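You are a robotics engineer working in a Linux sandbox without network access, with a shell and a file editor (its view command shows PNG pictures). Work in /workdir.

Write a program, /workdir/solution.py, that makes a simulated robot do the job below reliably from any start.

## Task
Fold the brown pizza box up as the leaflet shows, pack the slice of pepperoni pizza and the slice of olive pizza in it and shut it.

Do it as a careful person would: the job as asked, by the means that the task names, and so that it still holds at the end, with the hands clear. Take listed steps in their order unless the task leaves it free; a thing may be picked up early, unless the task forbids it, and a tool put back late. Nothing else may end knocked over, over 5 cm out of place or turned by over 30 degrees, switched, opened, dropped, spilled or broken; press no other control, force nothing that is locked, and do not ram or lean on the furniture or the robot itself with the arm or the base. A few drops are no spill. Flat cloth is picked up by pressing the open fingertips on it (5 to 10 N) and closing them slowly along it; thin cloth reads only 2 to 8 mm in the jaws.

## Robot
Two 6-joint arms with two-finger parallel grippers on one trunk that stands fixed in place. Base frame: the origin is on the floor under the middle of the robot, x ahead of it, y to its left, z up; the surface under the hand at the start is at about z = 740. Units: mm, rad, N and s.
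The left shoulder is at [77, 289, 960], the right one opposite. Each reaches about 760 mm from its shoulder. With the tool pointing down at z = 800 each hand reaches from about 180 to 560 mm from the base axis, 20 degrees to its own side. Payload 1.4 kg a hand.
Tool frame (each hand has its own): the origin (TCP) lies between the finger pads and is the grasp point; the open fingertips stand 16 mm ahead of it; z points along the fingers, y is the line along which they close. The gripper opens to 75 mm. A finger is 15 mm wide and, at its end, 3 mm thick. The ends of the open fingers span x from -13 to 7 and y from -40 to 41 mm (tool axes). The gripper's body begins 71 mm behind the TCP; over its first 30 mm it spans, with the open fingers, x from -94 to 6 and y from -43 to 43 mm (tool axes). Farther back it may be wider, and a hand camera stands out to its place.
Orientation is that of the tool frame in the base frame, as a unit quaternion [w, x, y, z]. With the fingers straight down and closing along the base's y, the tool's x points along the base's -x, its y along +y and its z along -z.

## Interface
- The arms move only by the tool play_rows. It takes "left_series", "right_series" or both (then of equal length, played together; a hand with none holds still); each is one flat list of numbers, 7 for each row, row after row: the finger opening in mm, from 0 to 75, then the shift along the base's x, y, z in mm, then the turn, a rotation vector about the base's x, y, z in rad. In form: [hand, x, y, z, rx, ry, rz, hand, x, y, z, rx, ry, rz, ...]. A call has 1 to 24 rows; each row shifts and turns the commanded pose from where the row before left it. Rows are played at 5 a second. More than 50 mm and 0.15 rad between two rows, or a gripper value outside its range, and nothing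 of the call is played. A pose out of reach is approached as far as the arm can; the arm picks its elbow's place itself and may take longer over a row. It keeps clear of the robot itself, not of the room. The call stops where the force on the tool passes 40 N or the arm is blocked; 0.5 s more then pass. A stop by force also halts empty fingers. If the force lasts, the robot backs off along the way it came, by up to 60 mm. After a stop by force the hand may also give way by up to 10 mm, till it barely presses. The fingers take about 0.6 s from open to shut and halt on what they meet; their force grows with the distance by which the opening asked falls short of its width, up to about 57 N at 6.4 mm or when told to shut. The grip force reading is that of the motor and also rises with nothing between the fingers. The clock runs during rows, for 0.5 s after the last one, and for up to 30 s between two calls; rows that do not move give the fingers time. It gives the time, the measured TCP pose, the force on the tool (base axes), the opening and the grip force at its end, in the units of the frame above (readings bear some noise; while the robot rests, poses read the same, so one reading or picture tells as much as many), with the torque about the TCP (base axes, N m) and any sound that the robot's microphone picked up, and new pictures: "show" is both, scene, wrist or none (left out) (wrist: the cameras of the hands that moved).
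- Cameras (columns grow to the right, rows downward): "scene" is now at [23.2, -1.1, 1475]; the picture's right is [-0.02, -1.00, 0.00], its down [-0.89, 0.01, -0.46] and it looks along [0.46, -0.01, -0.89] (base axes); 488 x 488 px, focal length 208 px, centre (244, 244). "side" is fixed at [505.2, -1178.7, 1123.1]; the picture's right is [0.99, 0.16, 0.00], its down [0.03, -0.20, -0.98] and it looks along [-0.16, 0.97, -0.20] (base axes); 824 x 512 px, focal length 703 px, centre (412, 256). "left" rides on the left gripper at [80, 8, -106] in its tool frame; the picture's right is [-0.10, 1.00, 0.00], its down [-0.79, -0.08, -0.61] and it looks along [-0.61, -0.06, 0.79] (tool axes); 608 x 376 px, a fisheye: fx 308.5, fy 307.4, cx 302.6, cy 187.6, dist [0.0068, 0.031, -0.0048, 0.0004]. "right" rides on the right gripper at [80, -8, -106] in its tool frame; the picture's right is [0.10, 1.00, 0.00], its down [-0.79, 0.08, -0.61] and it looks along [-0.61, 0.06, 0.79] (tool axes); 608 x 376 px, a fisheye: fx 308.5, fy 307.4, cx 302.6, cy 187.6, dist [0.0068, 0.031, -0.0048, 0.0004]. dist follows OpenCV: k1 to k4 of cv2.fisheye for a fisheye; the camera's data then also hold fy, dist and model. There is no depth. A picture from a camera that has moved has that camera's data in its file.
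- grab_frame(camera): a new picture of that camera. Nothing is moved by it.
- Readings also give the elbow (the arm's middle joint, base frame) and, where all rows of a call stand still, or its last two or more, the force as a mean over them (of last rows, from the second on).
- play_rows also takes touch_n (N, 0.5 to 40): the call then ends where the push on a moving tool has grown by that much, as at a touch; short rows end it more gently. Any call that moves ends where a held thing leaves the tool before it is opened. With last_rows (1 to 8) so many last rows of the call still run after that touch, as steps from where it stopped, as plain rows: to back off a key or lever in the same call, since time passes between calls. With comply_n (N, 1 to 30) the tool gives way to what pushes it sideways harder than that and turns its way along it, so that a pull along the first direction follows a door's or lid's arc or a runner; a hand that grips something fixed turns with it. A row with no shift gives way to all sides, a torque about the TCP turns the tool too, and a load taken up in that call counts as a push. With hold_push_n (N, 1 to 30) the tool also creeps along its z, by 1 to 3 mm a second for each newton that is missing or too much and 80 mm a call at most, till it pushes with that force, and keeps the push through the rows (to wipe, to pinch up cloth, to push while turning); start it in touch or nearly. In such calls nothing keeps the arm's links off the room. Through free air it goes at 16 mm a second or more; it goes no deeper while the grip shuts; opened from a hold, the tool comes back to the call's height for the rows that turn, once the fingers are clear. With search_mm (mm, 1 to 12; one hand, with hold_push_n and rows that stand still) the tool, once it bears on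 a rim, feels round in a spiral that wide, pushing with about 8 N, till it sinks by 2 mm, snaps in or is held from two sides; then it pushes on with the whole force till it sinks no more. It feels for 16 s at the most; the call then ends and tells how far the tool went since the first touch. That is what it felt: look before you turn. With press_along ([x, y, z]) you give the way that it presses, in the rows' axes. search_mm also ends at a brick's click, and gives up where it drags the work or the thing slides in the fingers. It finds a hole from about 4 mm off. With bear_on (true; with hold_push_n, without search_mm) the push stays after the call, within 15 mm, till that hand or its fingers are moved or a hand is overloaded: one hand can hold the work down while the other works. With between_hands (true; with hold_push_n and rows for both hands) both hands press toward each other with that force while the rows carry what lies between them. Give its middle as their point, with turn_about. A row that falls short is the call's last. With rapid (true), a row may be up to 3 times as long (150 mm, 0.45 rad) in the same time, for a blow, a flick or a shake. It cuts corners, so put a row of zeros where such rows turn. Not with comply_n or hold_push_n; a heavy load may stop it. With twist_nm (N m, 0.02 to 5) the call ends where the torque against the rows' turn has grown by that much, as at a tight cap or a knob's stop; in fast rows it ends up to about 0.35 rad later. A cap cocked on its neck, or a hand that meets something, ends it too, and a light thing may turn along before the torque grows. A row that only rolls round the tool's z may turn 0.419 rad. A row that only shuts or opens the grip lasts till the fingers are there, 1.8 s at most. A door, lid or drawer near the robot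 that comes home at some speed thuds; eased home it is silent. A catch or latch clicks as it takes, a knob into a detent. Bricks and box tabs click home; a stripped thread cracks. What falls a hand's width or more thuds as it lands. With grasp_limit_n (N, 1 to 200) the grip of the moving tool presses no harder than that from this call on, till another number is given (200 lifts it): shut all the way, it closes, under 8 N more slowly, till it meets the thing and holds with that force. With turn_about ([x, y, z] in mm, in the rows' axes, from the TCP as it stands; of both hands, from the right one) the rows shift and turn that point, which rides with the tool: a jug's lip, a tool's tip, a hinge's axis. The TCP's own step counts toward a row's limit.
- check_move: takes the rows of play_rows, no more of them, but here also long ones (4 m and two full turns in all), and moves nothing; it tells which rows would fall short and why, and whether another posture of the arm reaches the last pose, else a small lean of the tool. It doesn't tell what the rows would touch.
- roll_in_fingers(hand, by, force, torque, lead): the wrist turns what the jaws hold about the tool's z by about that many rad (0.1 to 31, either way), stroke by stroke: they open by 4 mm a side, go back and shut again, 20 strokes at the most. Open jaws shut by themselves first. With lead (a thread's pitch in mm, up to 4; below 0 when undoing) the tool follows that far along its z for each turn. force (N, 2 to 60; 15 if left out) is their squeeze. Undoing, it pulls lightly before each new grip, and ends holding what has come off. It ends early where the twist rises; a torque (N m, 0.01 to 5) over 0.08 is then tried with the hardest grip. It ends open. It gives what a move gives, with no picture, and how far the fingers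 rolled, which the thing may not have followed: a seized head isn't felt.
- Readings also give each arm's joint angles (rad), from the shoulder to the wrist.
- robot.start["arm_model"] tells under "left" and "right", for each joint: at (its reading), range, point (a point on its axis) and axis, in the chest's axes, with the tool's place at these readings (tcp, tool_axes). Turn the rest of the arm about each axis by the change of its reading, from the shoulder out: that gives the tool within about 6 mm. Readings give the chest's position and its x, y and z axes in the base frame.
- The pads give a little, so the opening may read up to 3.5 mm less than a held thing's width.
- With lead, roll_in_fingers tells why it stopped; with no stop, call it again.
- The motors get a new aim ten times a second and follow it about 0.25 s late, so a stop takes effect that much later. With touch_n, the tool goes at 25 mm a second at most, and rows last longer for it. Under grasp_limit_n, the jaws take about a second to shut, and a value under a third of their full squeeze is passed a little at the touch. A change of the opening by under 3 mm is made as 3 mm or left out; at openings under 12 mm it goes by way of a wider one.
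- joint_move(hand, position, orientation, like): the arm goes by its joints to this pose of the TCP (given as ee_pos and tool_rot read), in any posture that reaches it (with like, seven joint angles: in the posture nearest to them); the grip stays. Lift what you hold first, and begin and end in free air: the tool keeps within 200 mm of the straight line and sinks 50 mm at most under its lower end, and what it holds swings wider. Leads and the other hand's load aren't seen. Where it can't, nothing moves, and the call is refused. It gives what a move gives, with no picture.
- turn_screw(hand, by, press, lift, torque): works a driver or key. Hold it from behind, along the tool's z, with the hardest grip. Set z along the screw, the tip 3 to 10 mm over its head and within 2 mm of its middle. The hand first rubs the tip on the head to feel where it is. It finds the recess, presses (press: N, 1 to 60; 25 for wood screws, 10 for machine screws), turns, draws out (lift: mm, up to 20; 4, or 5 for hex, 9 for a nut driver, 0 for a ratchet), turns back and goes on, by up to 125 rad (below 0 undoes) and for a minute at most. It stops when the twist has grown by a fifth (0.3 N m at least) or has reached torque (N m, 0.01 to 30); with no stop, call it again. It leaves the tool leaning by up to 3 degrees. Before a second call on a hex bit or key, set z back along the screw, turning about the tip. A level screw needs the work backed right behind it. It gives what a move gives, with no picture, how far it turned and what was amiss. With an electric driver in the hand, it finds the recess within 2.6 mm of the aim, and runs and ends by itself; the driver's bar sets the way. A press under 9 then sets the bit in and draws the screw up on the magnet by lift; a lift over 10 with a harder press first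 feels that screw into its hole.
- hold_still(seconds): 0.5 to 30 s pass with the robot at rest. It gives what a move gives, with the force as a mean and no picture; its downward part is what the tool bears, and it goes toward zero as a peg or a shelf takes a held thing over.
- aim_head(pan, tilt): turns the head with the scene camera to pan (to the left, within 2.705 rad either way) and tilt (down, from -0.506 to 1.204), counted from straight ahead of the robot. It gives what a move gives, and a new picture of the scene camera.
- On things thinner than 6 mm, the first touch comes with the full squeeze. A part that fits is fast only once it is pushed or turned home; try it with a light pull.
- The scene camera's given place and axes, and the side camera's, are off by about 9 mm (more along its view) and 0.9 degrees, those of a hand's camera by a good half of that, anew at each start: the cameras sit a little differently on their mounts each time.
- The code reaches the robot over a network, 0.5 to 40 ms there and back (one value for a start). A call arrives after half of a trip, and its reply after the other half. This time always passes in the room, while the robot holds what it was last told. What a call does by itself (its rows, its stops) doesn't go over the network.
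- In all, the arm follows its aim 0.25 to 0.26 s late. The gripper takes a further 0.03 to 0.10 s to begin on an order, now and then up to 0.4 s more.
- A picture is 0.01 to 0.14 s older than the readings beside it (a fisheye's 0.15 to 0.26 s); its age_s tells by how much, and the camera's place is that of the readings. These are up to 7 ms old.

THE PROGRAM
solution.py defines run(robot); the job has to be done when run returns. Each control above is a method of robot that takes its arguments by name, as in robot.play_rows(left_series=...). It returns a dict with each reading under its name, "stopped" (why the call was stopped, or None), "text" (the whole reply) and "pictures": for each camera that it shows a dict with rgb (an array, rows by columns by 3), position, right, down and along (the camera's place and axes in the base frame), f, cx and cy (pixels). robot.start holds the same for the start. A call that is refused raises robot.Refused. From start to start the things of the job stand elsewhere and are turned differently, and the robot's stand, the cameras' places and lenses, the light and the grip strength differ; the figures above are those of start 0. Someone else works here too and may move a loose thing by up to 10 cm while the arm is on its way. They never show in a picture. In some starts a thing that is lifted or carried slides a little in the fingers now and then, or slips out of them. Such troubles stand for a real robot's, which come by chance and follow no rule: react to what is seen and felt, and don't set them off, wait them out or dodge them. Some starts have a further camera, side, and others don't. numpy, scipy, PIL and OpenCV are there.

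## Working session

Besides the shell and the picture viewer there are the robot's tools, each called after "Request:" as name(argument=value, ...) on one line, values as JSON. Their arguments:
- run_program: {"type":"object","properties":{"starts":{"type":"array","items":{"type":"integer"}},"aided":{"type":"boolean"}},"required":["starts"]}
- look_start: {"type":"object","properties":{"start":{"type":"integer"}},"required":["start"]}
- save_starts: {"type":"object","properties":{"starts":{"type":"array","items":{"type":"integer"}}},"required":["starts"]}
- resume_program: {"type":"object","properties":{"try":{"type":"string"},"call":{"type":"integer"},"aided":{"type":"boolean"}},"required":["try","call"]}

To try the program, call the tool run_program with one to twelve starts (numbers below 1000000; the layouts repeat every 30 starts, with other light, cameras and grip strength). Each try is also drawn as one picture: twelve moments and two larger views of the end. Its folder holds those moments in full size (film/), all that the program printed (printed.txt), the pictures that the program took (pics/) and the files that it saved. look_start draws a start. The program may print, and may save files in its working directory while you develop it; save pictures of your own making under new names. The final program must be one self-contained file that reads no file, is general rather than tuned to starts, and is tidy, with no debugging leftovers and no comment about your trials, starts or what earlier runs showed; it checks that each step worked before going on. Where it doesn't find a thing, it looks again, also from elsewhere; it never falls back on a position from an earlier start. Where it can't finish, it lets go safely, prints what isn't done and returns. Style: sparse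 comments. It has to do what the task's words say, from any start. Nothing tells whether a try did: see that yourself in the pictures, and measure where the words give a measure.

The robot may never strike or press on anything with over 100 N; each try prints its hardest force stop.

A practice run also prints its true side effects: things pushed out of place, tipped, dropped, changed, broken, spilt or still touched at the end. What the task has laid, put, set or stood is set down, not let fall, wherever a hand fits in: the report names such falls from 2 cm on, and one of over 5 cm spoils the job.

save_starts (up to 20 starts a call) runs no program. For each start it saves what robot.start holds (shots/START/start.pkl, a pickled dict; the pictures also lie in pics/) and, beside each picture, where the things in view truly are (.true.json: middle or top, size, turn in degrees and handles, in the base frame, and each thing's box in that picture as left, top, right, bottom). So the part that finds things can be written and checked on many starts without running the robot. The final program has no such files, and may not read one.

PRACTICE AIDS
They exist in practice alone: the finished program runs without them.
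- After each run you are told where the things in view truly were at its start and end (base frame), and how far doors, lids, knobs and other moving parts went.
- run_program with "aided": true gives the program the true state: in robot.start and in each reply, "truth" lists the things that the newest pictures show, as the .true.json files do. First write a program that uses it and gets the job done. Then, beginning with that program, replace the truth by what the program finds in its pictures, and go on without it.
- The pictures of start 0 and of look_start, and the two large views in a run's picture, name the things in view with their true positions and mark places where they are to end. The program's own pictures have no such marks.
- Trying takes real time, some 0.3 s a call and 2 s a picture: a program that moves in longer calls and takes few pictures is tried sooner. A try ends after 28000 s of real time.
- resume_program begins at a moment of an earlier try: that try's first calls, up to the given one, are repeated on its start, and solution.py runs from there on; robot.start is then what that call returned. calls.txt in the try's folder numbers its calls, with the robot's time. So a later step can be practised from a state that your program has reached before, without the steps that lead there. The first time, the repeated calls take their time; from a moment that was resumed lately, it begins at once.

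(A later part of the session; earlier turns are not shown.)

```bash
cd /workdir && wc -l src/*.py && cat src/g_job.py
```

```text
   281 src/a_geo.py
   156 src/b_arm.py
   192 src/c_find.py
   391 src/c_track.py
   207 src/d_rig.py
   409 src/e_moves.py
   144 src/f_plan.py
   837 src/g_job.py
    10 src/z_run.py
  2627 total
KINDS = "pepperoni", "olive"
SLICE_RIM = np.vstack([np.linspace((0, -49.5, 0), (side * 31.4, 44.4, 0), 12) for side in (1, -1)]
                      + [grid(range(-20, 21, 10), [49], [0])])
SIDES, FRONT_EARS, BACK_EARS, WINGS = (
    [(name, 1), (name, -1)] for name in ("side", "front ear", "back ear", "wing"))
FRONT = "front", "top", "inner"
ROLLED = dict.fromkeys((*FRONT, *SIDES, *FRONT_EARS), (90, 0))
UNROLLED = [{**dict(zip(FRONT, folds)), **dict.fromkeys(SIDES, (76, 3)), **dict.fromkeys(FRONT_EARS, (86, 7))}
            for folds in ([(46, 9), (45, 12), (52, 12)], [(45, 9), (38, 12), (5, 8)],
                          [(38, 10), (4, 5), (2, 3)], [(0, 0)] * 3)]
SHUT = {"back": (88, 1), "lid": (94, 3), "flap": (85, 0), **dict.fromkeys(WINGS, (93, 0))}
OPEN = [{"back": (back, 9), "lid": (lid, 9), "flap": (58, 9)}
        for back, lid in ((42, 42), (42, 22), (42, 2), (18, 0))]


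def room_in_box(places):
    """How far slices at these places in the box keep from where the wings and the flap go."""
    return (vec(79, 80) - np.abs(placed(places, SLICE_RIM)[..., :2] - vec(0, 2))).min((-1, -2))


def fingers_fit(place):
    """Whether the open fingers find room beside a slice at that place in the box."""
    return np.abs(placed(place, grid((-42, 42), (-10, 30), [0]))[:, :2]).max() < 84


def free_berths(taken):
    """The best place in the box for each turn of a slice, beside one that is or will be there."""
    berths = []
    for angle in rad(np.arange(0, 360, 30)):
        places = grid(*[np.arange(-48, 49, 6)] * 2, [angle])
        others = placed(places * vec(-1, -1, 1) + np.pi * Z if taken is None else taken[None], SLICE_RIM)
        between = norm(placed(places, SLICE_RIM)[:, :, None] - others[:, None], axis=-1).min((1, 2))
        room = np.minimum(room_in_box(places), between - 11)
        berths.append((places[room.argmax()], room.max()))
    return [(place, room) for place, room in berths if room > 1]


class Job(Rig):
    """The steps of the job; each looks first, acts, and tells whether it has worked."""

    def __init__(self, robot):
        super().__init__(robot)
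        self.planner = Planner(self)
        self.walls, self.laid, self.slices, self.board, self.leaflet = [], set(), {}, None, None

    def track(self, view, hinges=(), held=False):
        return self.box.locate(view, hinges, held) > 0.3

    def still_picture(self, arm):
        arm.wait(2)
        self.play()
        return self.picture(arm.side)

    def box_picture(self, arm):
        """A hand's picture, in which other things of the card's colour are marked, too."""
        view = self.still_picture(arm)
        view.paint(view.free, placed(self.board, grid((-82, 0, 82), range(-132, 133, 66), (0, 22))), 0)
        if arm.load:
            (p, r), grip = arm.pose(), arm.load[0]
            rim = np.vstack([SLICE_RIM * vec(1.3, 1.2, 1) + height * Z for height in (-8, 24)])
            view.paint(view.free, p + (rim - grip.p) @ grip.r @ r.T, 0)
        return view

    def glance(self, arm, *hinges, held=False):
        return self.track(self.box_picture(arm), hinges, held)

    def look(self, arm, *hinges):
        before = self.box.place
        if not self.glance(arm, *hinges):
            raise Failed("the box can't be made out")
        if apart(before, self.box.place) > 40:
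            raise Failed("the box has moved")

    def viewpoint(self, arm, spot, place=None, unlike=(), distances=(110, 160)):
        """Bring a hand's camera over a spot, in a posture near the present one or unlike some."""
        ways = Viewer.ways(spot, distances)
        marks, q = self.planner.rate(arm, ways, self.box.place if place is None else place)
        marks += np.minimum(self.room(arm, q[:, 0]), 0) * 3
        if len(unlike):
            marks += 12 * np.min([norm((q[:, 0] - old) * vec(1, 1, 1, 1, 2, 0.6), axis=1)
                                  for old in unlike], 0)
        else:
            marks -= 3 * norm(q[:, 0] - arm.q, axis=1)
        if marks.max() < -60:
            raise OutOfReach(f"the {arm.side} camera can't get near")
        self.visit(arm, ways[marks.argmax()].pose, place)

    def inspect(self, arm, spot, *hinges):
        tried = []
        for _ in range(3):
            self.viewpoint(arm, spot, unlike=tried)
            if self.glance(arm, *hinges):
                return
            tried.append(arm.q)
        raise Failed("the box can't be made out")

    def turned_out(self, arm, hoped, *feared):
        """Look whether the box has the folds hoped for."""
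        tried = []
        self.box.loosen(3)
        for _ in range(4):
            self.viewpoint(arm, vec(0, -40, 35), unlike=tried)
            state = self.box.recognise(self.box_picture(arm), (hoped, *feared), len(tried) < 2)
            if state:
                return state is hoped
            tried.append(arm.q)
        raise Failed("the box can't be made out")

    def hand_for(self, place):
        return min(self.arms.values(), key=lambda arm: norm(arm.chain.foot[:2] - place[:2]))

    def overview(self):
        """A scene picture with the arms out of the way, and the box's place in it."""
        for arm in self.arms.values():
            self.park(arm)
        for pan, tilt in ((0.4, 1.1), (-0.4, 1.1), (0, 0.9), (0, 1.1)):
            scene = self.picture("scene")
            place, mark = find_box(scene, self.box.folds)
            if mark > 0.33:
                return scene, vec(*place[:2], wrap(place[2]))
            with suppress(self.robot.Refused, AttributeError):
                self.robot.aim_head(pan=pan, tilt=tilt)
        raise Failed("the box isn't in sight")

    def find_again(self):
        self.box.loosen(8)
        arm = self.hand_for(self.box.place)
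        try:
            self.park(self.other(arm))
            self.inspect(arm, 20 * Z)
        except Failed:
            self.box.x[:3] = self.overview()[1]
            self.box.loosen(15)
            self.inspect(self.hand_for(self.box.place), 20 * Z)

    def survey(self):
        """Find the things, and learn each arm's errors from how its camera sees the flat blank."""
        self.box = Tracker(self.arms)
        scene, first = self.overview()
        self.box.x[:3] = first
        self.box.update(scene, first)
        self.note_surroundings([scene])
        views = []
        for arm in sorted(self.arms.values(), key=lambda arm: -arm.sign * first[1]):
            tried = []
            spots = sorted(grid([0], (-110, -30, 50, 130, 210), [0]),
                           key=lambda spot: norm(placed(first, spot[None]) - arm.chain.foot))
            for spot in (spots[0], spots[3], spots[1], spots[2], spots[0], spots[1]):
                with suppress(OutOfReach):
                    self.viewpoint(arm, spot, unlike=tried, distances=(90, 140) if tried else (190,))
                    view = self.box_picture(arm)
                    self.box.see_fingertips(view)
                    views += [view] * self.box.calibrate(view, 48 if tried else 98)
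                    tried.append(arm.q)
            self.park(arm)
        scene, last = self.overview()
        self.note_surroundings([scene, *views])
        return len(views) > 6 and apart(last, self.box.place) < 12

    def note_surroundings(self, views):
        self.board, self.leaflet = None, None
        self.check_surroundings(views)
        self.edge = find_table_edge(views[0], self.box.place)

    def check_surroundings(self, views):
        self.board = find_board(views[0], self.box.frames(), self.board)[0]
        self.leaflet = find_leaflet(views, self.leaflet)[0]
        self.things = [leaflet_block(self.leaflet), *board_blocks(self.board)]

    def prepare(self, *roles, enough=-7, **options):
        """Choose the hands and ways for a step, and first slide the box to where they reach."""
        self.check_surroundings([self.picture("scene")])
        for _ in range(4):
            _, arms, ways, carry = self.planner.choose(roles, self.walls, enough, **options)
            if not arms:
                break
            if not carry:
                self.park(self.other(arms[-1]))
                return *arms, *ways
            self.carry(*carry)
            enough -= 8
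        raise OutOfReach("the hands find no room")

    def carry(self, arm, way, path):
        self.park(self.other(arm))
        if self.walls:
            rest = self.pinch(arm, way, way.wall, 14)
            hold = way.pose(16)
        else:
            self.visit(arm, way.pose(72))
            self.look(arm)
            self.move(arm, way.pose(12), step=12)
            self.move(arm, way.pose(2, -8 * Z), rows=7)
            ahead = unit(vec(*(path[-1] - path[0])[:2], 0)) @ turn(Z, path[0, 2])
            hold = way.pose(2, 2.5 * ahead - 8 * Z)
        for place in path[1:]:
            self.move(arm, hold, place, step=10)
        self.settle(arm, 3)
        self.box.x[:3] = path[-1]
        self.box.loosen(5 if self.walls else 20)
        arm.withdraw(62, max(arm.opening, 45))
        if self.walls:
            self.box.expect(way.wall, rest, 5)
        if not self.glance(arm):
            self.find_again()

    def pinch(self, arm, way, wall, height, held=False):
        self.visit(arm, way.pose(72, 45, wall=wall, aside=6))
        if held:
            self.glance(arm, held=True)
        else:
            self.look(arm)
        aside = 0 if wall == "front" else 24 * np.cos(rad(self.box.angle(wall)))
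        self.move(arm, way.pose(66, 45, wall=wall, aside=aside))
        self.settle(arm, 2.5)
        self.move(arm, way.pose(height, 45, wall=wall, aside=aside / 2), step=10)
        self.settle(arm)
        self.move(arm, way.pose(height, wall=wall), rows=5)
        self.clench(arm, 8)
        arm.wait(2)
        self.play(grasp_limit_n=30)
        rest = self.box.angle(wall)
        self.box.loosen(4)
        self.box.expect(wall, 88, 3)
        return rest

    def crease(self, hinge, length, top, enough):
        arm, way = self.prepare(Creaser.ways(hinge))
        self.visit(arm, way.pose(0, 75, 22, 75))
        angles = []
        for _ in range(9):
            views = way.views()
            self.move(arm, views[self.planner.rate(arm, views, self.box.place)[0].argmax()].pose, step=15)
            self.look(arm, *{hinge} - self.box.fixed)
            angle = self.box.angle(hinge)
            if angle > enough:
                return True
            in_vain = sum(angle < earlier + 1.5 for earlier in angles)
            if in_vain > 2:
                raise Failed("the crease doesn't take")
            if self.planner.rate(arm, [way], self.box.place)[0][0] < -30 - way.cost:
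                break
            angles.append(angle)
            reached = self.stroke(arm, way, length, angle * (angle > (20 if in_vain else 12)), top)
            self.box.expect(hinge, 0.58 * (reached - 16), 12)
            self.box.loosen(4)
        return False

    def stroke(self, arm, way, length, angle, top):
        """Roll the panel up by its gripped edge or, once it is steep, sweep it over."""
        def put(*where, rows=1, step=30, **forces):
            self.move(arm, way.pose(*where, **forces), rows=rows, step=step)

        out, up = length * upward(angle)[1:]
        back, start, lean = min(70 - out, 44 if top < 160 else 48), 5.5 if angle < 4 else 1, 0
        put(start, 75, back, 62)
        put(start, 75, back, 16, step=10)
        self.settle(arm)
        put(start, 75, back, 7, step=6)
        put(start, 75, back, 5 if angle < 4 else 3, press=18, share=0, rows=3)
        width, reached = back + out, angle
        if angle < 30:
            for i, opening in enumerate(np.arange(72, width - 17, -3)):
                put(start * max(0.4, 1 - i / 11), max(opening, width - 2), back - min(i + 1, 2),
                    opening=opening, press=18, share=0, rows=1 + (opening < width + 4))
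            self.play(grasp_limit_n=9)
            width, back = arm.width, np.clip(arm.width + 1 - out, back - 10, back + 5)
        elif angle < 45:
            put(0, width, back, press=23, rows=3)
            self.play(grasp_limit_n=9)
        if angle < 45:
            put(0, width, back, opening=width - 9, press=23, pull=2)
            arm.wait(3)
            while lean < 31 and reached < 100:
                reached += 3
                _, x, z = back * Y + length * upward(reached)
                width = np.sqrt(max(x * x + z * z - up * up, 100))
                lean = deg(np.arctan2(z, x) - np.arctan2(up, width))
                put(-lean, width - 1, back, opening=width - 8, press=23, roll=min(270, lean * 15), pull=3)
            self.play(grasp_limit_n=16 if angle < 20 else 11)
        if reached - lean > 36 and back > 33:
            top = top if back > 43 else min(top, 132)
            for reached in (*np.arange(reached + 8, top, 8), top):
                reach = min(0.62 * length, 0.545 * back / np.sin(rad(max(reached, 92) - 33)))
                _, x, z = back * Y + reach * upward(reached) - 2 * upward(reached + 90) - CARD / 2 * Z
                over = reached > 115
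                lean = min(33, lean + 8, deg(np.arctan2(z, x)) if over else 33)
                width = max((np.hypot(x, z) - 2) * over, (back * Y + length * upward(reached)) @ upward(lean))
                put(-lean, min(width, 75), back, press=np.interp(reached, [130, 170], [23, 18]),
                    roll=np.interp(reached, [100, 160], [250, -60]), pull=3)
            arm.wait(2)
            self.play(grasp_limit_n=14)
            put(-lean, arm.width, back, press=11, rows=2)
            put(-25, back + 5, back, press=13, roll=100, rows=6)
            put(-12, 72, back, press=12, rows=3)
        arm.line(opening=75, rows=3)
        arm.withdraw(22)
        put(0, 75, back, 66, step=15)
        return reached

    def hold_down(self, arm, way):
        self.visit(arm, way.pose(60))
        self.clench(arm)
        self.move(arm, way.pose(16), step=15)
        self.move(arm, way.pose(5), step=5)
        self.move(arm, way.pose(1, 4), rows=4)
        self.move(arm, way.pose(0, 20))
        self.play()
        self.box.loosen(1.5)

    def fold_ear(self, hinge, enough):
        side, root = PANELS[hinge][:2]
        spots = [(0, -40), (0, 40), *grid((-60, 0, 60), (170, 240, -175)[:2 + (self.box.angle("front") < 10)])]
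        arm, holder, way, hold = self.prepare(
            Sweeper.ways(hinge, self.box.folds), Presser.ways(spots, root), enough=-16)
        self.hold_down(holder, hold)
        self.visit(arm, way.hover(-12).off(15 * Z, 75))
        self.look(arm, side, hinge)
        way.frame, start = panel_frames(None, self.box.folds)[side], self.box.angle(hinge) - 12
        self.move(arm, way.hover(start))
        self.clench(arm)
        self.move(arm, way.pose(start).off(6 * hinge[1] * X), step=10)
< truncated lines 334-523 >
...self.still_picture(arm)
        for name, (p, r) in list(self.box.frames().items())[1:]:
            view.paint(view.redness, p + PANELS[name][3] @ r.T, 0)
        for place in (self.slices[kind] for kind in KINDS if kind in self.slices):
            view.paint(view.redness, placed(place, 1.1 * SLICE_RIM + (self.floor_at(place) + SLICE_TOP) * Z), 0)
        return view

    def spot_slices(self, arm, kinds, near, span):
        view, found = self.slice_picture(arm), {}
        for kind in kinds:
            place, _ = find_slice(view, kind, self.floor_at(near), near, span)
            floor = self.floor_at(place)
            place, mark = find_slice(view, kind, floor, place, 30)
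            rivals = [slice_score(view, other, floor)(place) for other in KINDS if other != kind]
            if mark > max(0.64, *rivals):
                found[kind] = place
        return found

    def find_slices(self):
        """Look for the slices on the board, in the box, and on the table round them."""
        ends = [self.board + turn(Z, self.board[2]) @ (far * Y) for far in (70, -70)]
        between = [self.board + (self.box.place - self.board) * share for share in (0.35, 0.65)]
        likely = [self.board, self.box.place][::-1 if self.laid else 1]
        self.slices, tried = {}, []
        for again, spot in enumerate([*likely, *ends, *between] * 2):
            arm = self.hand_for(spot)
            self.park(self.other(arm))
            with suppress(OutOfReach):
                self.viewpoint(arm, 20 * Z, spot, tried * (again > 5), (140, 190))
                kinds = [*KINDS, UPTURNED] if again > 5 or UPTURNED in self.laid else KINDS
                missing = [kind for kind in kinds if kind not in self.slices]
                found = self.spot_slices(arm, missing, spot, 140)
                if CARD in map(self.floor_at, found.values()):
                    self.glance(arm)
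                self.slices.update(found)
                tried.append(arm.q)
            if len(self.slices) >= len(KINDS):
                break
        return dict(list(self.slices.items())[:len(KINDS)])

    def pack(self):
        places = self.find_slices()
        inside = {kind: within(self.box.place, place) for kind, place in places.items()}
        packed = [kind for kind in places if room_in_box(inside[kind]) > -1
                  and (kind in self.laid or not fingers_fit(inside[kind]))]
        if len(packed) == len(KINDS):
            return True
        kinds = [kind for kind in places if kind not in packed]
        if not kinds:
            raise Failed("a slice isn't in sight")
        kinds = [kind for kind in kinds if self.floor_at(places[kind]) == CARD] or kinds
        berths = free_berths(inside[packed[0]] if packed else None)
        if not berths:
            berths, kinds = free_berths(None), packed
        grips = Server.ways()
        marks = {(arm, kind): self.planner.rate(arm, grips, places[kind])[0]
                 for arm in self.arms.values() for kind in kinds}
        arm, kind = max(marks, key=lambda key: marks[key].max())
        best = marks[arm, kind].max()
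        if best < -11 and any(self.rake(far, places[far]) for far in sorted(kinds, key=lambda k: places[k][0])):
            return False
        ways = [Server(*grip.grip, berth, -mark - room / 2) for berth, room in berths
                for grip, mark in zip(grips, marks[arm, kind]) if mark > best - 7]
        if not ways:
            raise Failed("a slice is out of reach")
        self.serve(*self.prepare(ways, enough=-8, teams=[(arm,)]), kind, places[kind])
        return False

    def sight(self, arm, kind, place, floor):
        """The exact place of a slice that lies just under the fingers, or squashed between them."""
        view = self.still_picture(arm) if arm.load else self.slice_picture(arm)
        found, mark = gauge_slice(view, kind, place, floor, 0.88 if arm.load else 0.99)
        if mark < 0.69 - self.planner.caution / 100 or norm((found - place)[:2]) > 18:
            raise Failed("the slice has moved")
        return found

    def check_hold(self, arm, way, kind):
        """Note how far the slice has slid in the fingers, unless the camera sees it edge on."""
        self.play()
        if way.grip[1] < 20:
            p, r = arm.pose()
            spin = r @ way.r.T
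            x, y, z = p - spin @ way.p
            place = vec(x, y, np.arctan2(spin[1, 0], spin[0, 0]))
            way.slip(within(place, self.sight(arm, kind, place, z - TABLE)))

    def serve(self, arm, way, kind, seen):
        self.visit(arm, way.hover(self.floor_at(seen)), seen)
        place = self.spot_slices(arm, [kind], seen, 100).get(kind)
        if place is None or apart(seen, place) > 35:
            return
        self.take(arm, way, kind, place)
        self.visit(arm, way.entering(80))
        self.look(arm)
        with suppress(Failed):
            self.check_hold(arm, way, kind)
        if arm.width < 15:
            raise Failed("the slice has slipped out")
        self.move(arm, way.entering(40), step=12)
        self.move(arm, way.pose(37, 0, way.berth), step=5)
        self.settle(arm, 3.5)
        self.lay(arm, way, self.box.place + turn(Z, self.box.place[2]) @ way.berth)
        self.laid.add(kind)
        self.box.loosen(3)
        self.glance(arm)

    def take(self, arm, way, kind, place):
        floor = self.floor_at(place)
        gape = 57 if floor == CARD and not way.grip[0] else 65
        for height in (32, 18):
            self.move(arm, way.pose(floor + height, gape), place, step=10)
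            self.settle(arm, 2)
            place = self.sight(arm, kind, place, floor)
        self.move(arm, way.pose(floor + 15, gape), place)
        self.move(arm, way.pose(floor, gape), place, step=4)
        self.settle(arm)
        self.laid.discard(kind)
        self.clench(arm, SOFT)
        # Fingertips that drag on the board stop short of the slice.
        self.move(arm, way.pose(floor + 4, 0), place, rows=3)
        self.clench(arm, SOFT)
        if arm.width < 20:
            raise Failed("the fingers missed the slice")
        arm.load = way, place
        self.move(arm, way.pose(floor + 20, 0), place, step=4)
        self.check_hold(arm, way, kind)
        self.move(arm, way.pose(80, 0), place, step=12)

    def lay(self, arm, way, place):
        floor = self.floor_at(place)
        self.move(arm, way.pose(floor + 9, 0), place, step=10)
        self.settle(arm, 2)
        self.move(arm, way.pose(floor + 1, 0), place, step=3)
        self.play()
        arm.load = None
        arm.grip(arm.width + 12)
        self.play()
        self.move(arm, way.pose(floor + 20, arm.opening), place, step=7)
        self.move(arm, way.pose(85, arm.opening), place, step=15)

    def rake(self, kind, place):
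        """Draw a slice over the board toward the arm; tells whether there was room for that."""
        arm = self.hand_for(place)
        middle = placed(place, vec(0, 12, 0)[None])[0]
        nearest = np.clip(within(self.board, arm.chain.foot), 42 - BOARD, BOARD - 42) * vec(1, 1, 0)
        away = middle - placed(self.board, nearest[None])[0]
        frame = vec(*middle[:2], np.arctan2(away[1], away[0]))
        rim = (placed(place, SLICE_RIM) - middle) @ turn(Z, frame[2])
        edge = rim[np.abs(rim[:, 1]) < 16, 0].max() - 2
        ways = Raker.ways(edge, min(norm(away), 110))
        marks = self.planner.rate(arm, ways, frame)[0]
        if away @ unit(middle - arm.chain.foot) < 15 or marks.max() < -60 or self.floor_at(place) < BOARD[2]:
            return False
        way = ways[marks.argmax()]
        self.park(self.other(arm))
        self.visit(arm, way.pose(way.start, 52), frame)
        for height in (52, 18):
            self.move(arm, way.pose(way.start, height), frame, step=8)
            if apart(self.spot_slices(arm, [kind], place, 100).get(kind, place), place) > 30:
                break
        else:
            self.move(arm, way.pose(way.start), frame, step=4)
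            self.settle(arm)
            self.move(arm, way.pose(way.end), frame, step=6)
            self.move(arm, way.pose(way.end + 8, 8), frame)
        arm.shift(50 * Z)
        self.play()
        return True

    def shut(self):
        arm, tucker, way, tuck = self.prepare(Lowerer.ways(), Tucker.ways(), enough=-10, moving="back")
        ajar = self.box.angle("lid") > 70
        self.inspect(tucker, vec(0, 0, 40), *["back"] * (not ajar))
        with self.trying():
            if ajar:
                self.visit(tucker, tuck.pressing(70))
                self.press_lid(tucker, tuck)
            else:
                self.lower_lid(arm, tucker, way, tuck)
                self.tuck_flap(arm, tucker, way, tuck)
                self.press_lid(tucker, tuck)
                self.move(arm, way.backing().off(20 * Y))
                arm.shift(50 * Z)
            self.play()
        self.park(arm)
        return self.turned_out(tucker, SHUT, *OPEN) and self.box.angle("lid") > 85

    def lower_lid(self, arm, tucker, way, tuck):
        self.visit(tucker, tuck.holding().off(45 * upward(50, -1)))
        self.move(tucker, tuck.holding().off(10 * upward(50, -1)), step=10)
        self.settle(tucker, 1)
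        self.move(tucker, tuck.holding().off(0), step=4)
        self.move(tucker, tuck.holding(), rows=4)
        self.play(grasp_limit_n=30)
        start = max(2, self.box.angle("back") - 11)
        self.visit(arm, way.raising(start).off(60 * upward(55)))
        for angle in np.linspace(start, 90, 18):
            self.move(arm, way.raising(angle), step=18)
        for angle in range(12, 61, 4):
            self.move(arm, way.lowering(angle))
        self.play()
        tucker.withdraw(0)
        self.move(tucker, tuck.holding().off(vec(0, -60, 4)), step=15)
        self.play()
        self.box.expect("back", 90.5, 0.5)
        self.box.expect("lid", 57, 4)
        self.box.loosen(3)

    def tuck_flap(self, arm, tucker, way, tuck):
        self.visit(tucker, tuck.tucking(57, 55, 0).off(vec(0, -15, 40), 75))
        self.glance(tucker, "lid", "flap", held=True)
        lid, flap = self.box.angle("lid"), self.box.angle("flap")
        self.move(tucker, tuck.tucking(lid, flap, 0).off(25 * Z), rows=3)
        self.move(tucker, tuck.tucking(lid, flap - 14, 0), step=8)
        self.settle(tucker)
        for step in ((lid, flap + 6, 0.5), (lid + 3, flap + 16, 1.3)):
            self.move(tucker, tuck.tucking(*step), rows=3)
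        self.play(grasp_limit_n=20)
        self.move(arm, way.lowering(60).off(vec(0, 25, 30)))
        self.move(arm, way.backing().off(vec(0, 15, 50)))
        self.move(arm, way.backing().off(8 * Y), step=12)
        self.settle(arm)
        self.move(arm, way.backing(), step=4)
        self.play()
        for lid, flap, force in ((64, 80, 2.5), (68, 92, 3.6), (72, 104, 4.5), (76, 104, 4.5), (79, 101, 4)):
            self.move(tucker, tuck.tucking(lid, flap, force), rows=3)
            self.move(arm, way.backing(force * np.sin(rad(lid + flap - 90))), rows=3)
            self.insist(arm, tucker)
        self.move(tucker, tuck.tucking(79, 101, 0).off(vec(0, -10, 3)), rows=3)
        self.move(arm, way.backing(), rows=3)
        self.move(tucker, tuck.pressing(55).off(-20 * Y, 34))

    def press_lid(self, tucker, tuck):
        self.move(tucker, tuck.pressing(50), rows=3)
        self.move(tucker, tuck.pressing(28), step=8)
        self.move(tucker, tuck.pressing(0, 3), step=5)
        self.insist(tucker)
        tucker.withdraw(50)

    def let_go(self):
        """Put back what is held, and lift the fingers off the work."""
        for arm in self.arms.values():
            if arm.rows:
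                arm.forget_plan()
        for arm in sorted(self.arms.values(), key=lambda arm: -arm.width):
            if arm.load and arm.width > 15:
                way, place = arm.load
                if norm(arm.pose()[0][:2] - place[:2]) > 40:
                    self.move(arm, Pose(vec(*arm.pose()[0][:2], 85), arm.pose()[1]), np.zeros(3), step=12)
                    self.visit(arm, way.pose(80, 0), place)
                    self.settle(arm, 3)
                self.lay(arm, way, place)
            arm.load = None
            if self.room(arm, arm.q_plan) < -5:
                arm.retreat()
            self.play(grasp_limit_n=20)

    def achieve(self, tries, step, *details):
        self.planner.caution, lost = 0, False
        for _ in range(tries):
            try:
                if lost:
                    self.let_go()
                    if step != self.survey:
                        self.find_again()
                lost = False
                if step(*details):
                    return True
            except TROUBLES as trouble:
                self.report(trouble)
                lost = True
        return False

    @contextmanager
    def trying(self):
        """After a move that fails, go on with the fingers clear of the work."""
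        try:
            yield
        except TROUBLES as trouble:
            self.report(trouble)
            self.let_go()

    def report(self, trouble):
        print("Trouble:", trouble)
        self.planner.caution = 0 if isinstance(trouble, OutOfReach) else min(self.planner.caution + 5, 12)

    def finish(self):
        for _ in range(3):
            with suppress(*TROUBLES):
                self.let_go()
                for arm in self.arms.values():
                    self.park(arm)
                return

    def make_room(self):
        self.prepare(Roller.ways(), SideHolder.ways(), enough=-11)
        return True

    def raise_side(self):
        sides = [hinge for hinge in SIDES if hinge not in self.walls]
        hinge = max(sides, key=lambda side: self.planner.choose([Creaser.ways(side)])[0])
        if self.crease(hinge, 48.2, 142, 72):
            self.walls.append(hinge)
        return len(self.walls) == 2

    def check_ears(self):
        arm = self.hand_for(placed(self.box.place, 80 * Y[None])[0])
        self.park(self.other(arm))
        self.inspect(arm, vec(0, 80, 25), *BACK_EARS)
        return all(self.box.angle(ear) > 80 or self.fold_ear(ear, 80) for ear in BACK_EARS)

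    def steps(self):
        yield "find the things", 4, self.survey
        yield "raise the side walls", 10, self.raise_side
        yield "make room for the front wall", 4, self.make_room
        for ear in FRONT_EARS + BACK_EARS:
            yield f"fold the {ear[0]}s in", 6, self.fold_ear, ear, 76
        yield "roll the front wall over", 5, self.fold_front
        yield "press its tabs home", 4, self.latch
        yield "keep the back ears in", 5, self.check_ears
        for wing in WINGS:
            yield "raise the lid's wings", 6, self.crease, wing, 38, 180, 84
        yield "raise the lid's flap", 5, self.crease, "flap", 39, 115, 48
        yield "raise the back wall", 5, self.raise_back
        yield "pack the slices", 14, self.pack
        yield "shut the lid", 6, self.shut
```

```bash
cd /workdir && sed -n 325,528p src/g_job.py
```

```text
            self.move(arm, way.pose(angle, np.interp(angle - start, [10, 26], [0, 1.4])))
        arm.wait(2)
        self.play()
        for angle in np.linspace(EAR_FOLD - 20, 80, 4):
            self.move(arm, way.pose(angle, 0))
        self.play()
        for hand in (arm, holder):
            hand.withdraw(0)
            hand.shift(72 * Z, step=20)
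        self.box.expect(hinge, 84, 10)
        self.box.expect(side, self.box.angle(side) - 4, 5)
        self.box.loosen(2)
        self.park(holder)
        self.inspect(arm, root * vec(0.6, 1, 0) + 20 * Z, side, hinge)
        return self.box.angle(hinge) > enough

    def fold_front(self):
        arm, holder, way, hold = self.prepare(Roller.ways(), SideHolder.ways(), enough=-14, moving="front")
        front, top, inner = (self.box.angle(hinge) for hinge in FRONT)
        self.pinch(holder, hold, SIDES[0], 8)
        holder.withdraw(65, 35)
        self.box.expect(SIDES[0], 77, 3)
        self.pinch(holder, hold, SIDES[1], 8)
        self.inspect(arm, vec(0, -120, 0))
        with self.trying():
            if front < 25:
                self.lift_front(arm, holder, way)
            else:
                self.right_front(arm, holder, way, front, top, inner)
            self.bend_front(arm, holder, way, hold, max(top, 9), max(inner, 6))
            self.roll_front(arm, way, max(inner, 16))
            self.seat_tabs(arm, way)
            self.park(arm)
            holder.withdraw(65, 35)
            self.play()
        self.park(arm)
        return self.turned_out(holder, ROLLED, *UNROLLED)

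    def bear_down(self, holder, *force, rows=8):
        holder.line(push=turn(Z, self.box.place[2]) @ force, rows=rows)

    def lift_front(self, arm, holder, way):
        """Tip the box, so that the shut fingers get under its front edge, and raise that."""
        home = holder.pose()[0] - 1.5 * Z
        holder.shift(20 * Z, push=0.5 * Z, step=6)
        self.settle(holder)
        self.visit(arm, way.under(-212, 55))
        self.clench(arm)
        for y, z in ((-203, 7), (-199, 4)):
            self.move(arm, way.under(y, z), step=8)
            self.settle(arm, 1)
        self.move(arm, way.under(-186, 5, Y), step=4)
        self.move(arm, way.under(-181, 11, (0, 1.5, 0.5)), rows=3)
        self.play()
        holder.line(home, push=-Z, rows=5)
        self.bear_down(holder, 0, -1, -20)
        self.move(arm, way.under(-183, 13, (0, 2.5, 2)), rows=5)
        arm.wait(6)
        for angle in range(10, 91, 5):
            self.move(arm, way.raising(angle))
        self.play()

    def right_front(self, arm, holder, way, front, top, inner):
        """Stand a front wall up again that has sprung back."""
        first = way.rolling(top - 10, inner, 32, -36, 0, 48, front - 10)
        self.visit(arm, first.off(60 * upward(54, -1)))
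        self.bear_down(holder, 0, -1, -20)
        self.move(arm, first, step=8)
        for angle in np.linspace(front, 90.5, 10):
            self.move(arm, way.rolling(top + 5, inner + 5, 32, -36, 2.3, 48, angle), step=8)
        self.play()

    def bend_front(self, arm, holder, way, hold, top, inner):
        """Bend the inner wall over the first ear, and hold it while the holder changes sides."""
        for hinge, angle in zip((*FRONT, *FRONT_EARS), (89, top, inner, 90, 90)):
            self.box.expect(hinge, angle, 3 + top / 10)
        self.box.x[:2] -= 0.6 * holder.lag()[:2]
        self.box.loosen(4)
        if self.glance(arm, "front", held=True) and self.box.angle("front") < 70:
            raise Failed("the front wall stayed down")
        if top < 15:
            self.move(arm, way.rolling(10, 7, 33, -32, 3.5, 48), rows=8)
        self.bear_down(holder, 0, -3, -20)
        for angle in (15, 25, 35, 45):
            self.move(arm, way.rolling(max(angle, top), max(inner, 13), 32, -38, 5, 48), rows=3)
        self.play(grasp_limit_n=25)
        self.move(arm, way.bent(max(inner, 16)), rows=4)
        self.bear_down(holder, 0, 0, -10, rows=4)
        self.play()
        holder.withdraw(65, 35)
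        self.play()
        for hinge, angle in zip(("top", "inner", *SIDES, *FRONT_EARS), (60, max(inner, 13), 80, 86, 107, 95)):
            self.box.expect(hinge, angle, 4)
        self.box.loosen(2)
        self.pinch(holder, hold, SIDES[0], 8, held=True)
        holder.line(holder.pose()[0] - 2 * Z)
        self.bear_down(holder, 0, -3, -20)
        for hinge, angle in zip(("top", SIDES[0], FRONT_EARS[0]), (73, 90, 90)):
            self.box.expect(hinge, angle, 3)
        self.glance(arm, held=True)

    def roll_front(self, arm, way, inner):
        self.move(arm, way.bent(inner, 1), rows=8)
        arm.wait(2)
        self.play()
        self.move(arm, way.rolled(54 + inner), rows=8)
        for angle in np.linspace(64 + inner, 160, 9):
            self.move(arm, way.rolled(angle), rows=3)
            arm.wait(1)
        self.play(grasp_limit_n=25)

    def seat_tabs(self, arm, way):
        """Squeeze the inner wall against the ears; the inner finger rises, so that the tabs can slide."""
        for enough in (10.5, 10.5, 10.5, 11.5, 12.5, 14):
            self.move(arm, way.squeezing(3, arm.width + 3), rows=3)
            for share in np.linspace(0.2, 1, 5):
                self.move(arm, way.squeezing(3 - 7 * share, arm.width * (1 - share)), rows=2)
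                arm.wait(2)
            self.play(grasp_limit_n=40)
            if arm.width < enough and self.rock_tabs(arm, way):
                break
        arm.withdraw(62, 35)
        self.play(grasp_limit_n=20)

    def rock_tabs(self, arm, way):
        """Rock the tabs into their slots; tells whether the wall stays doubled."""
        for lean, limit, force in ((5, 40, 14), (-3, 20, 1), (6, 20, 16), (-3, 12, 1), (6, 12, 13), (5, 7, 8)):
            self.move(arm, way.squeezing(lean, 0, force), rows=4)
            arm.wait(3)
            self.play(grasp_limit_n=limit)
            if self.clicks > 1:
                return True
        arm.line(push=np.zeros(3), rows=2)
        arm.grip(24, 18)
        self.play()
        self.clench(arm, 8)
        return arm.width < 13

    def latch(self):
        arm, way = self.prepare(Latcher.ways())
        self.visit(arm, way.ridge(35).off(0, 75))
        self.look(arm)
        self.clench(arm)
        self.move(arm, way.ridge(15))
        self.settle(arm, 1)
        self.move(arm, way.ridge(1), step=5)
        self.move(arm, way.ridge(0, 22), rows=12)
        arm.wait(2)
        self.play()
        arm.withdraw(40)
        self.play()
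        self.box.loosen(2)
        return self.clicks > 1

    def raise_back(self):
        holds = [way for way in Presser.ways(grid((-40, 0, 40), (-20, 15)), 15 * Y) if way.clears_walls()]
        arm, holder, way, hold = self.prepare(Hoister.ways(WINGS), holds, enough=-10, moving="back")
        self.inspect(holder, 20 * Z)
        self.hold_down(holder, hold)
        wing, start = self.pinch(arm, way, way.wall, 14), self.box.angle("back")
        for angle in np.linspace(start, way.top, 16):
            self.move(arm, way.raised(angle, 3.5))
        arm.wait(3)
        self.play()
        for angle in np.linspace(way.top, 20, 10):
            self.move(arm, way.raised(angle))
        arm.withdraw(50, 30)
        self.play()
        holder.withdraw(0)
        holder.shift(72 * Z, step=20)
        self.box.expect(way.wall, wing, 3)
        self.box.expect("back", 20, 8)
        self.box.loosen(3)
        self.park(arm)
        self.inspect(holder, vec(0, 60, 40), "back")
        if self.box.angle("back") > 11:
            return True
        self.check_ears()
        return False

    def floor_at(self, place):
        if (np.abs(within(self.box.place, place)[:2]) < 88).all():
            return CARD
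        return BOARD[2] * (np.abs(within(self.board, place)) < BOARD + 12)[:2].all()

    def slice_picture(self, arm):
        """A hand's picture, without the red of the box's shaded walls and of upright slices."""
        view = self.still_picture(arm)
        for name, (p, r) in list(self.box.frames().items())[1:]:
            view.paint(view.redness, p + PANELS[name][3] @ r.T, 0)
        for place in (self.slices[kind] for kind in KINDS if kind in self.slices):
            view.paint(view.redness, placed(place, 1.1 * SLICE_RIM + (self.floor_at(place) + SLICE_TOP) * Z), 0)
        return view

    def spot_slices(self, arm, kinds, near, span):
        view, found = self.slice_picture(arm), {}
        for kind in kinds:
            place, _ = find_slice(view, kind, self.floor_at(near), near, span)
            floor = self.floor_at(place)
            place, mark = find_slice(view, kind, floor, place, 30)
            rivals = [slice_score(view, other, floor)(place) for other in KINDS if other != kind]
            if mark > max(0.64, *rivals):
                found[kind] = place
        return found
```

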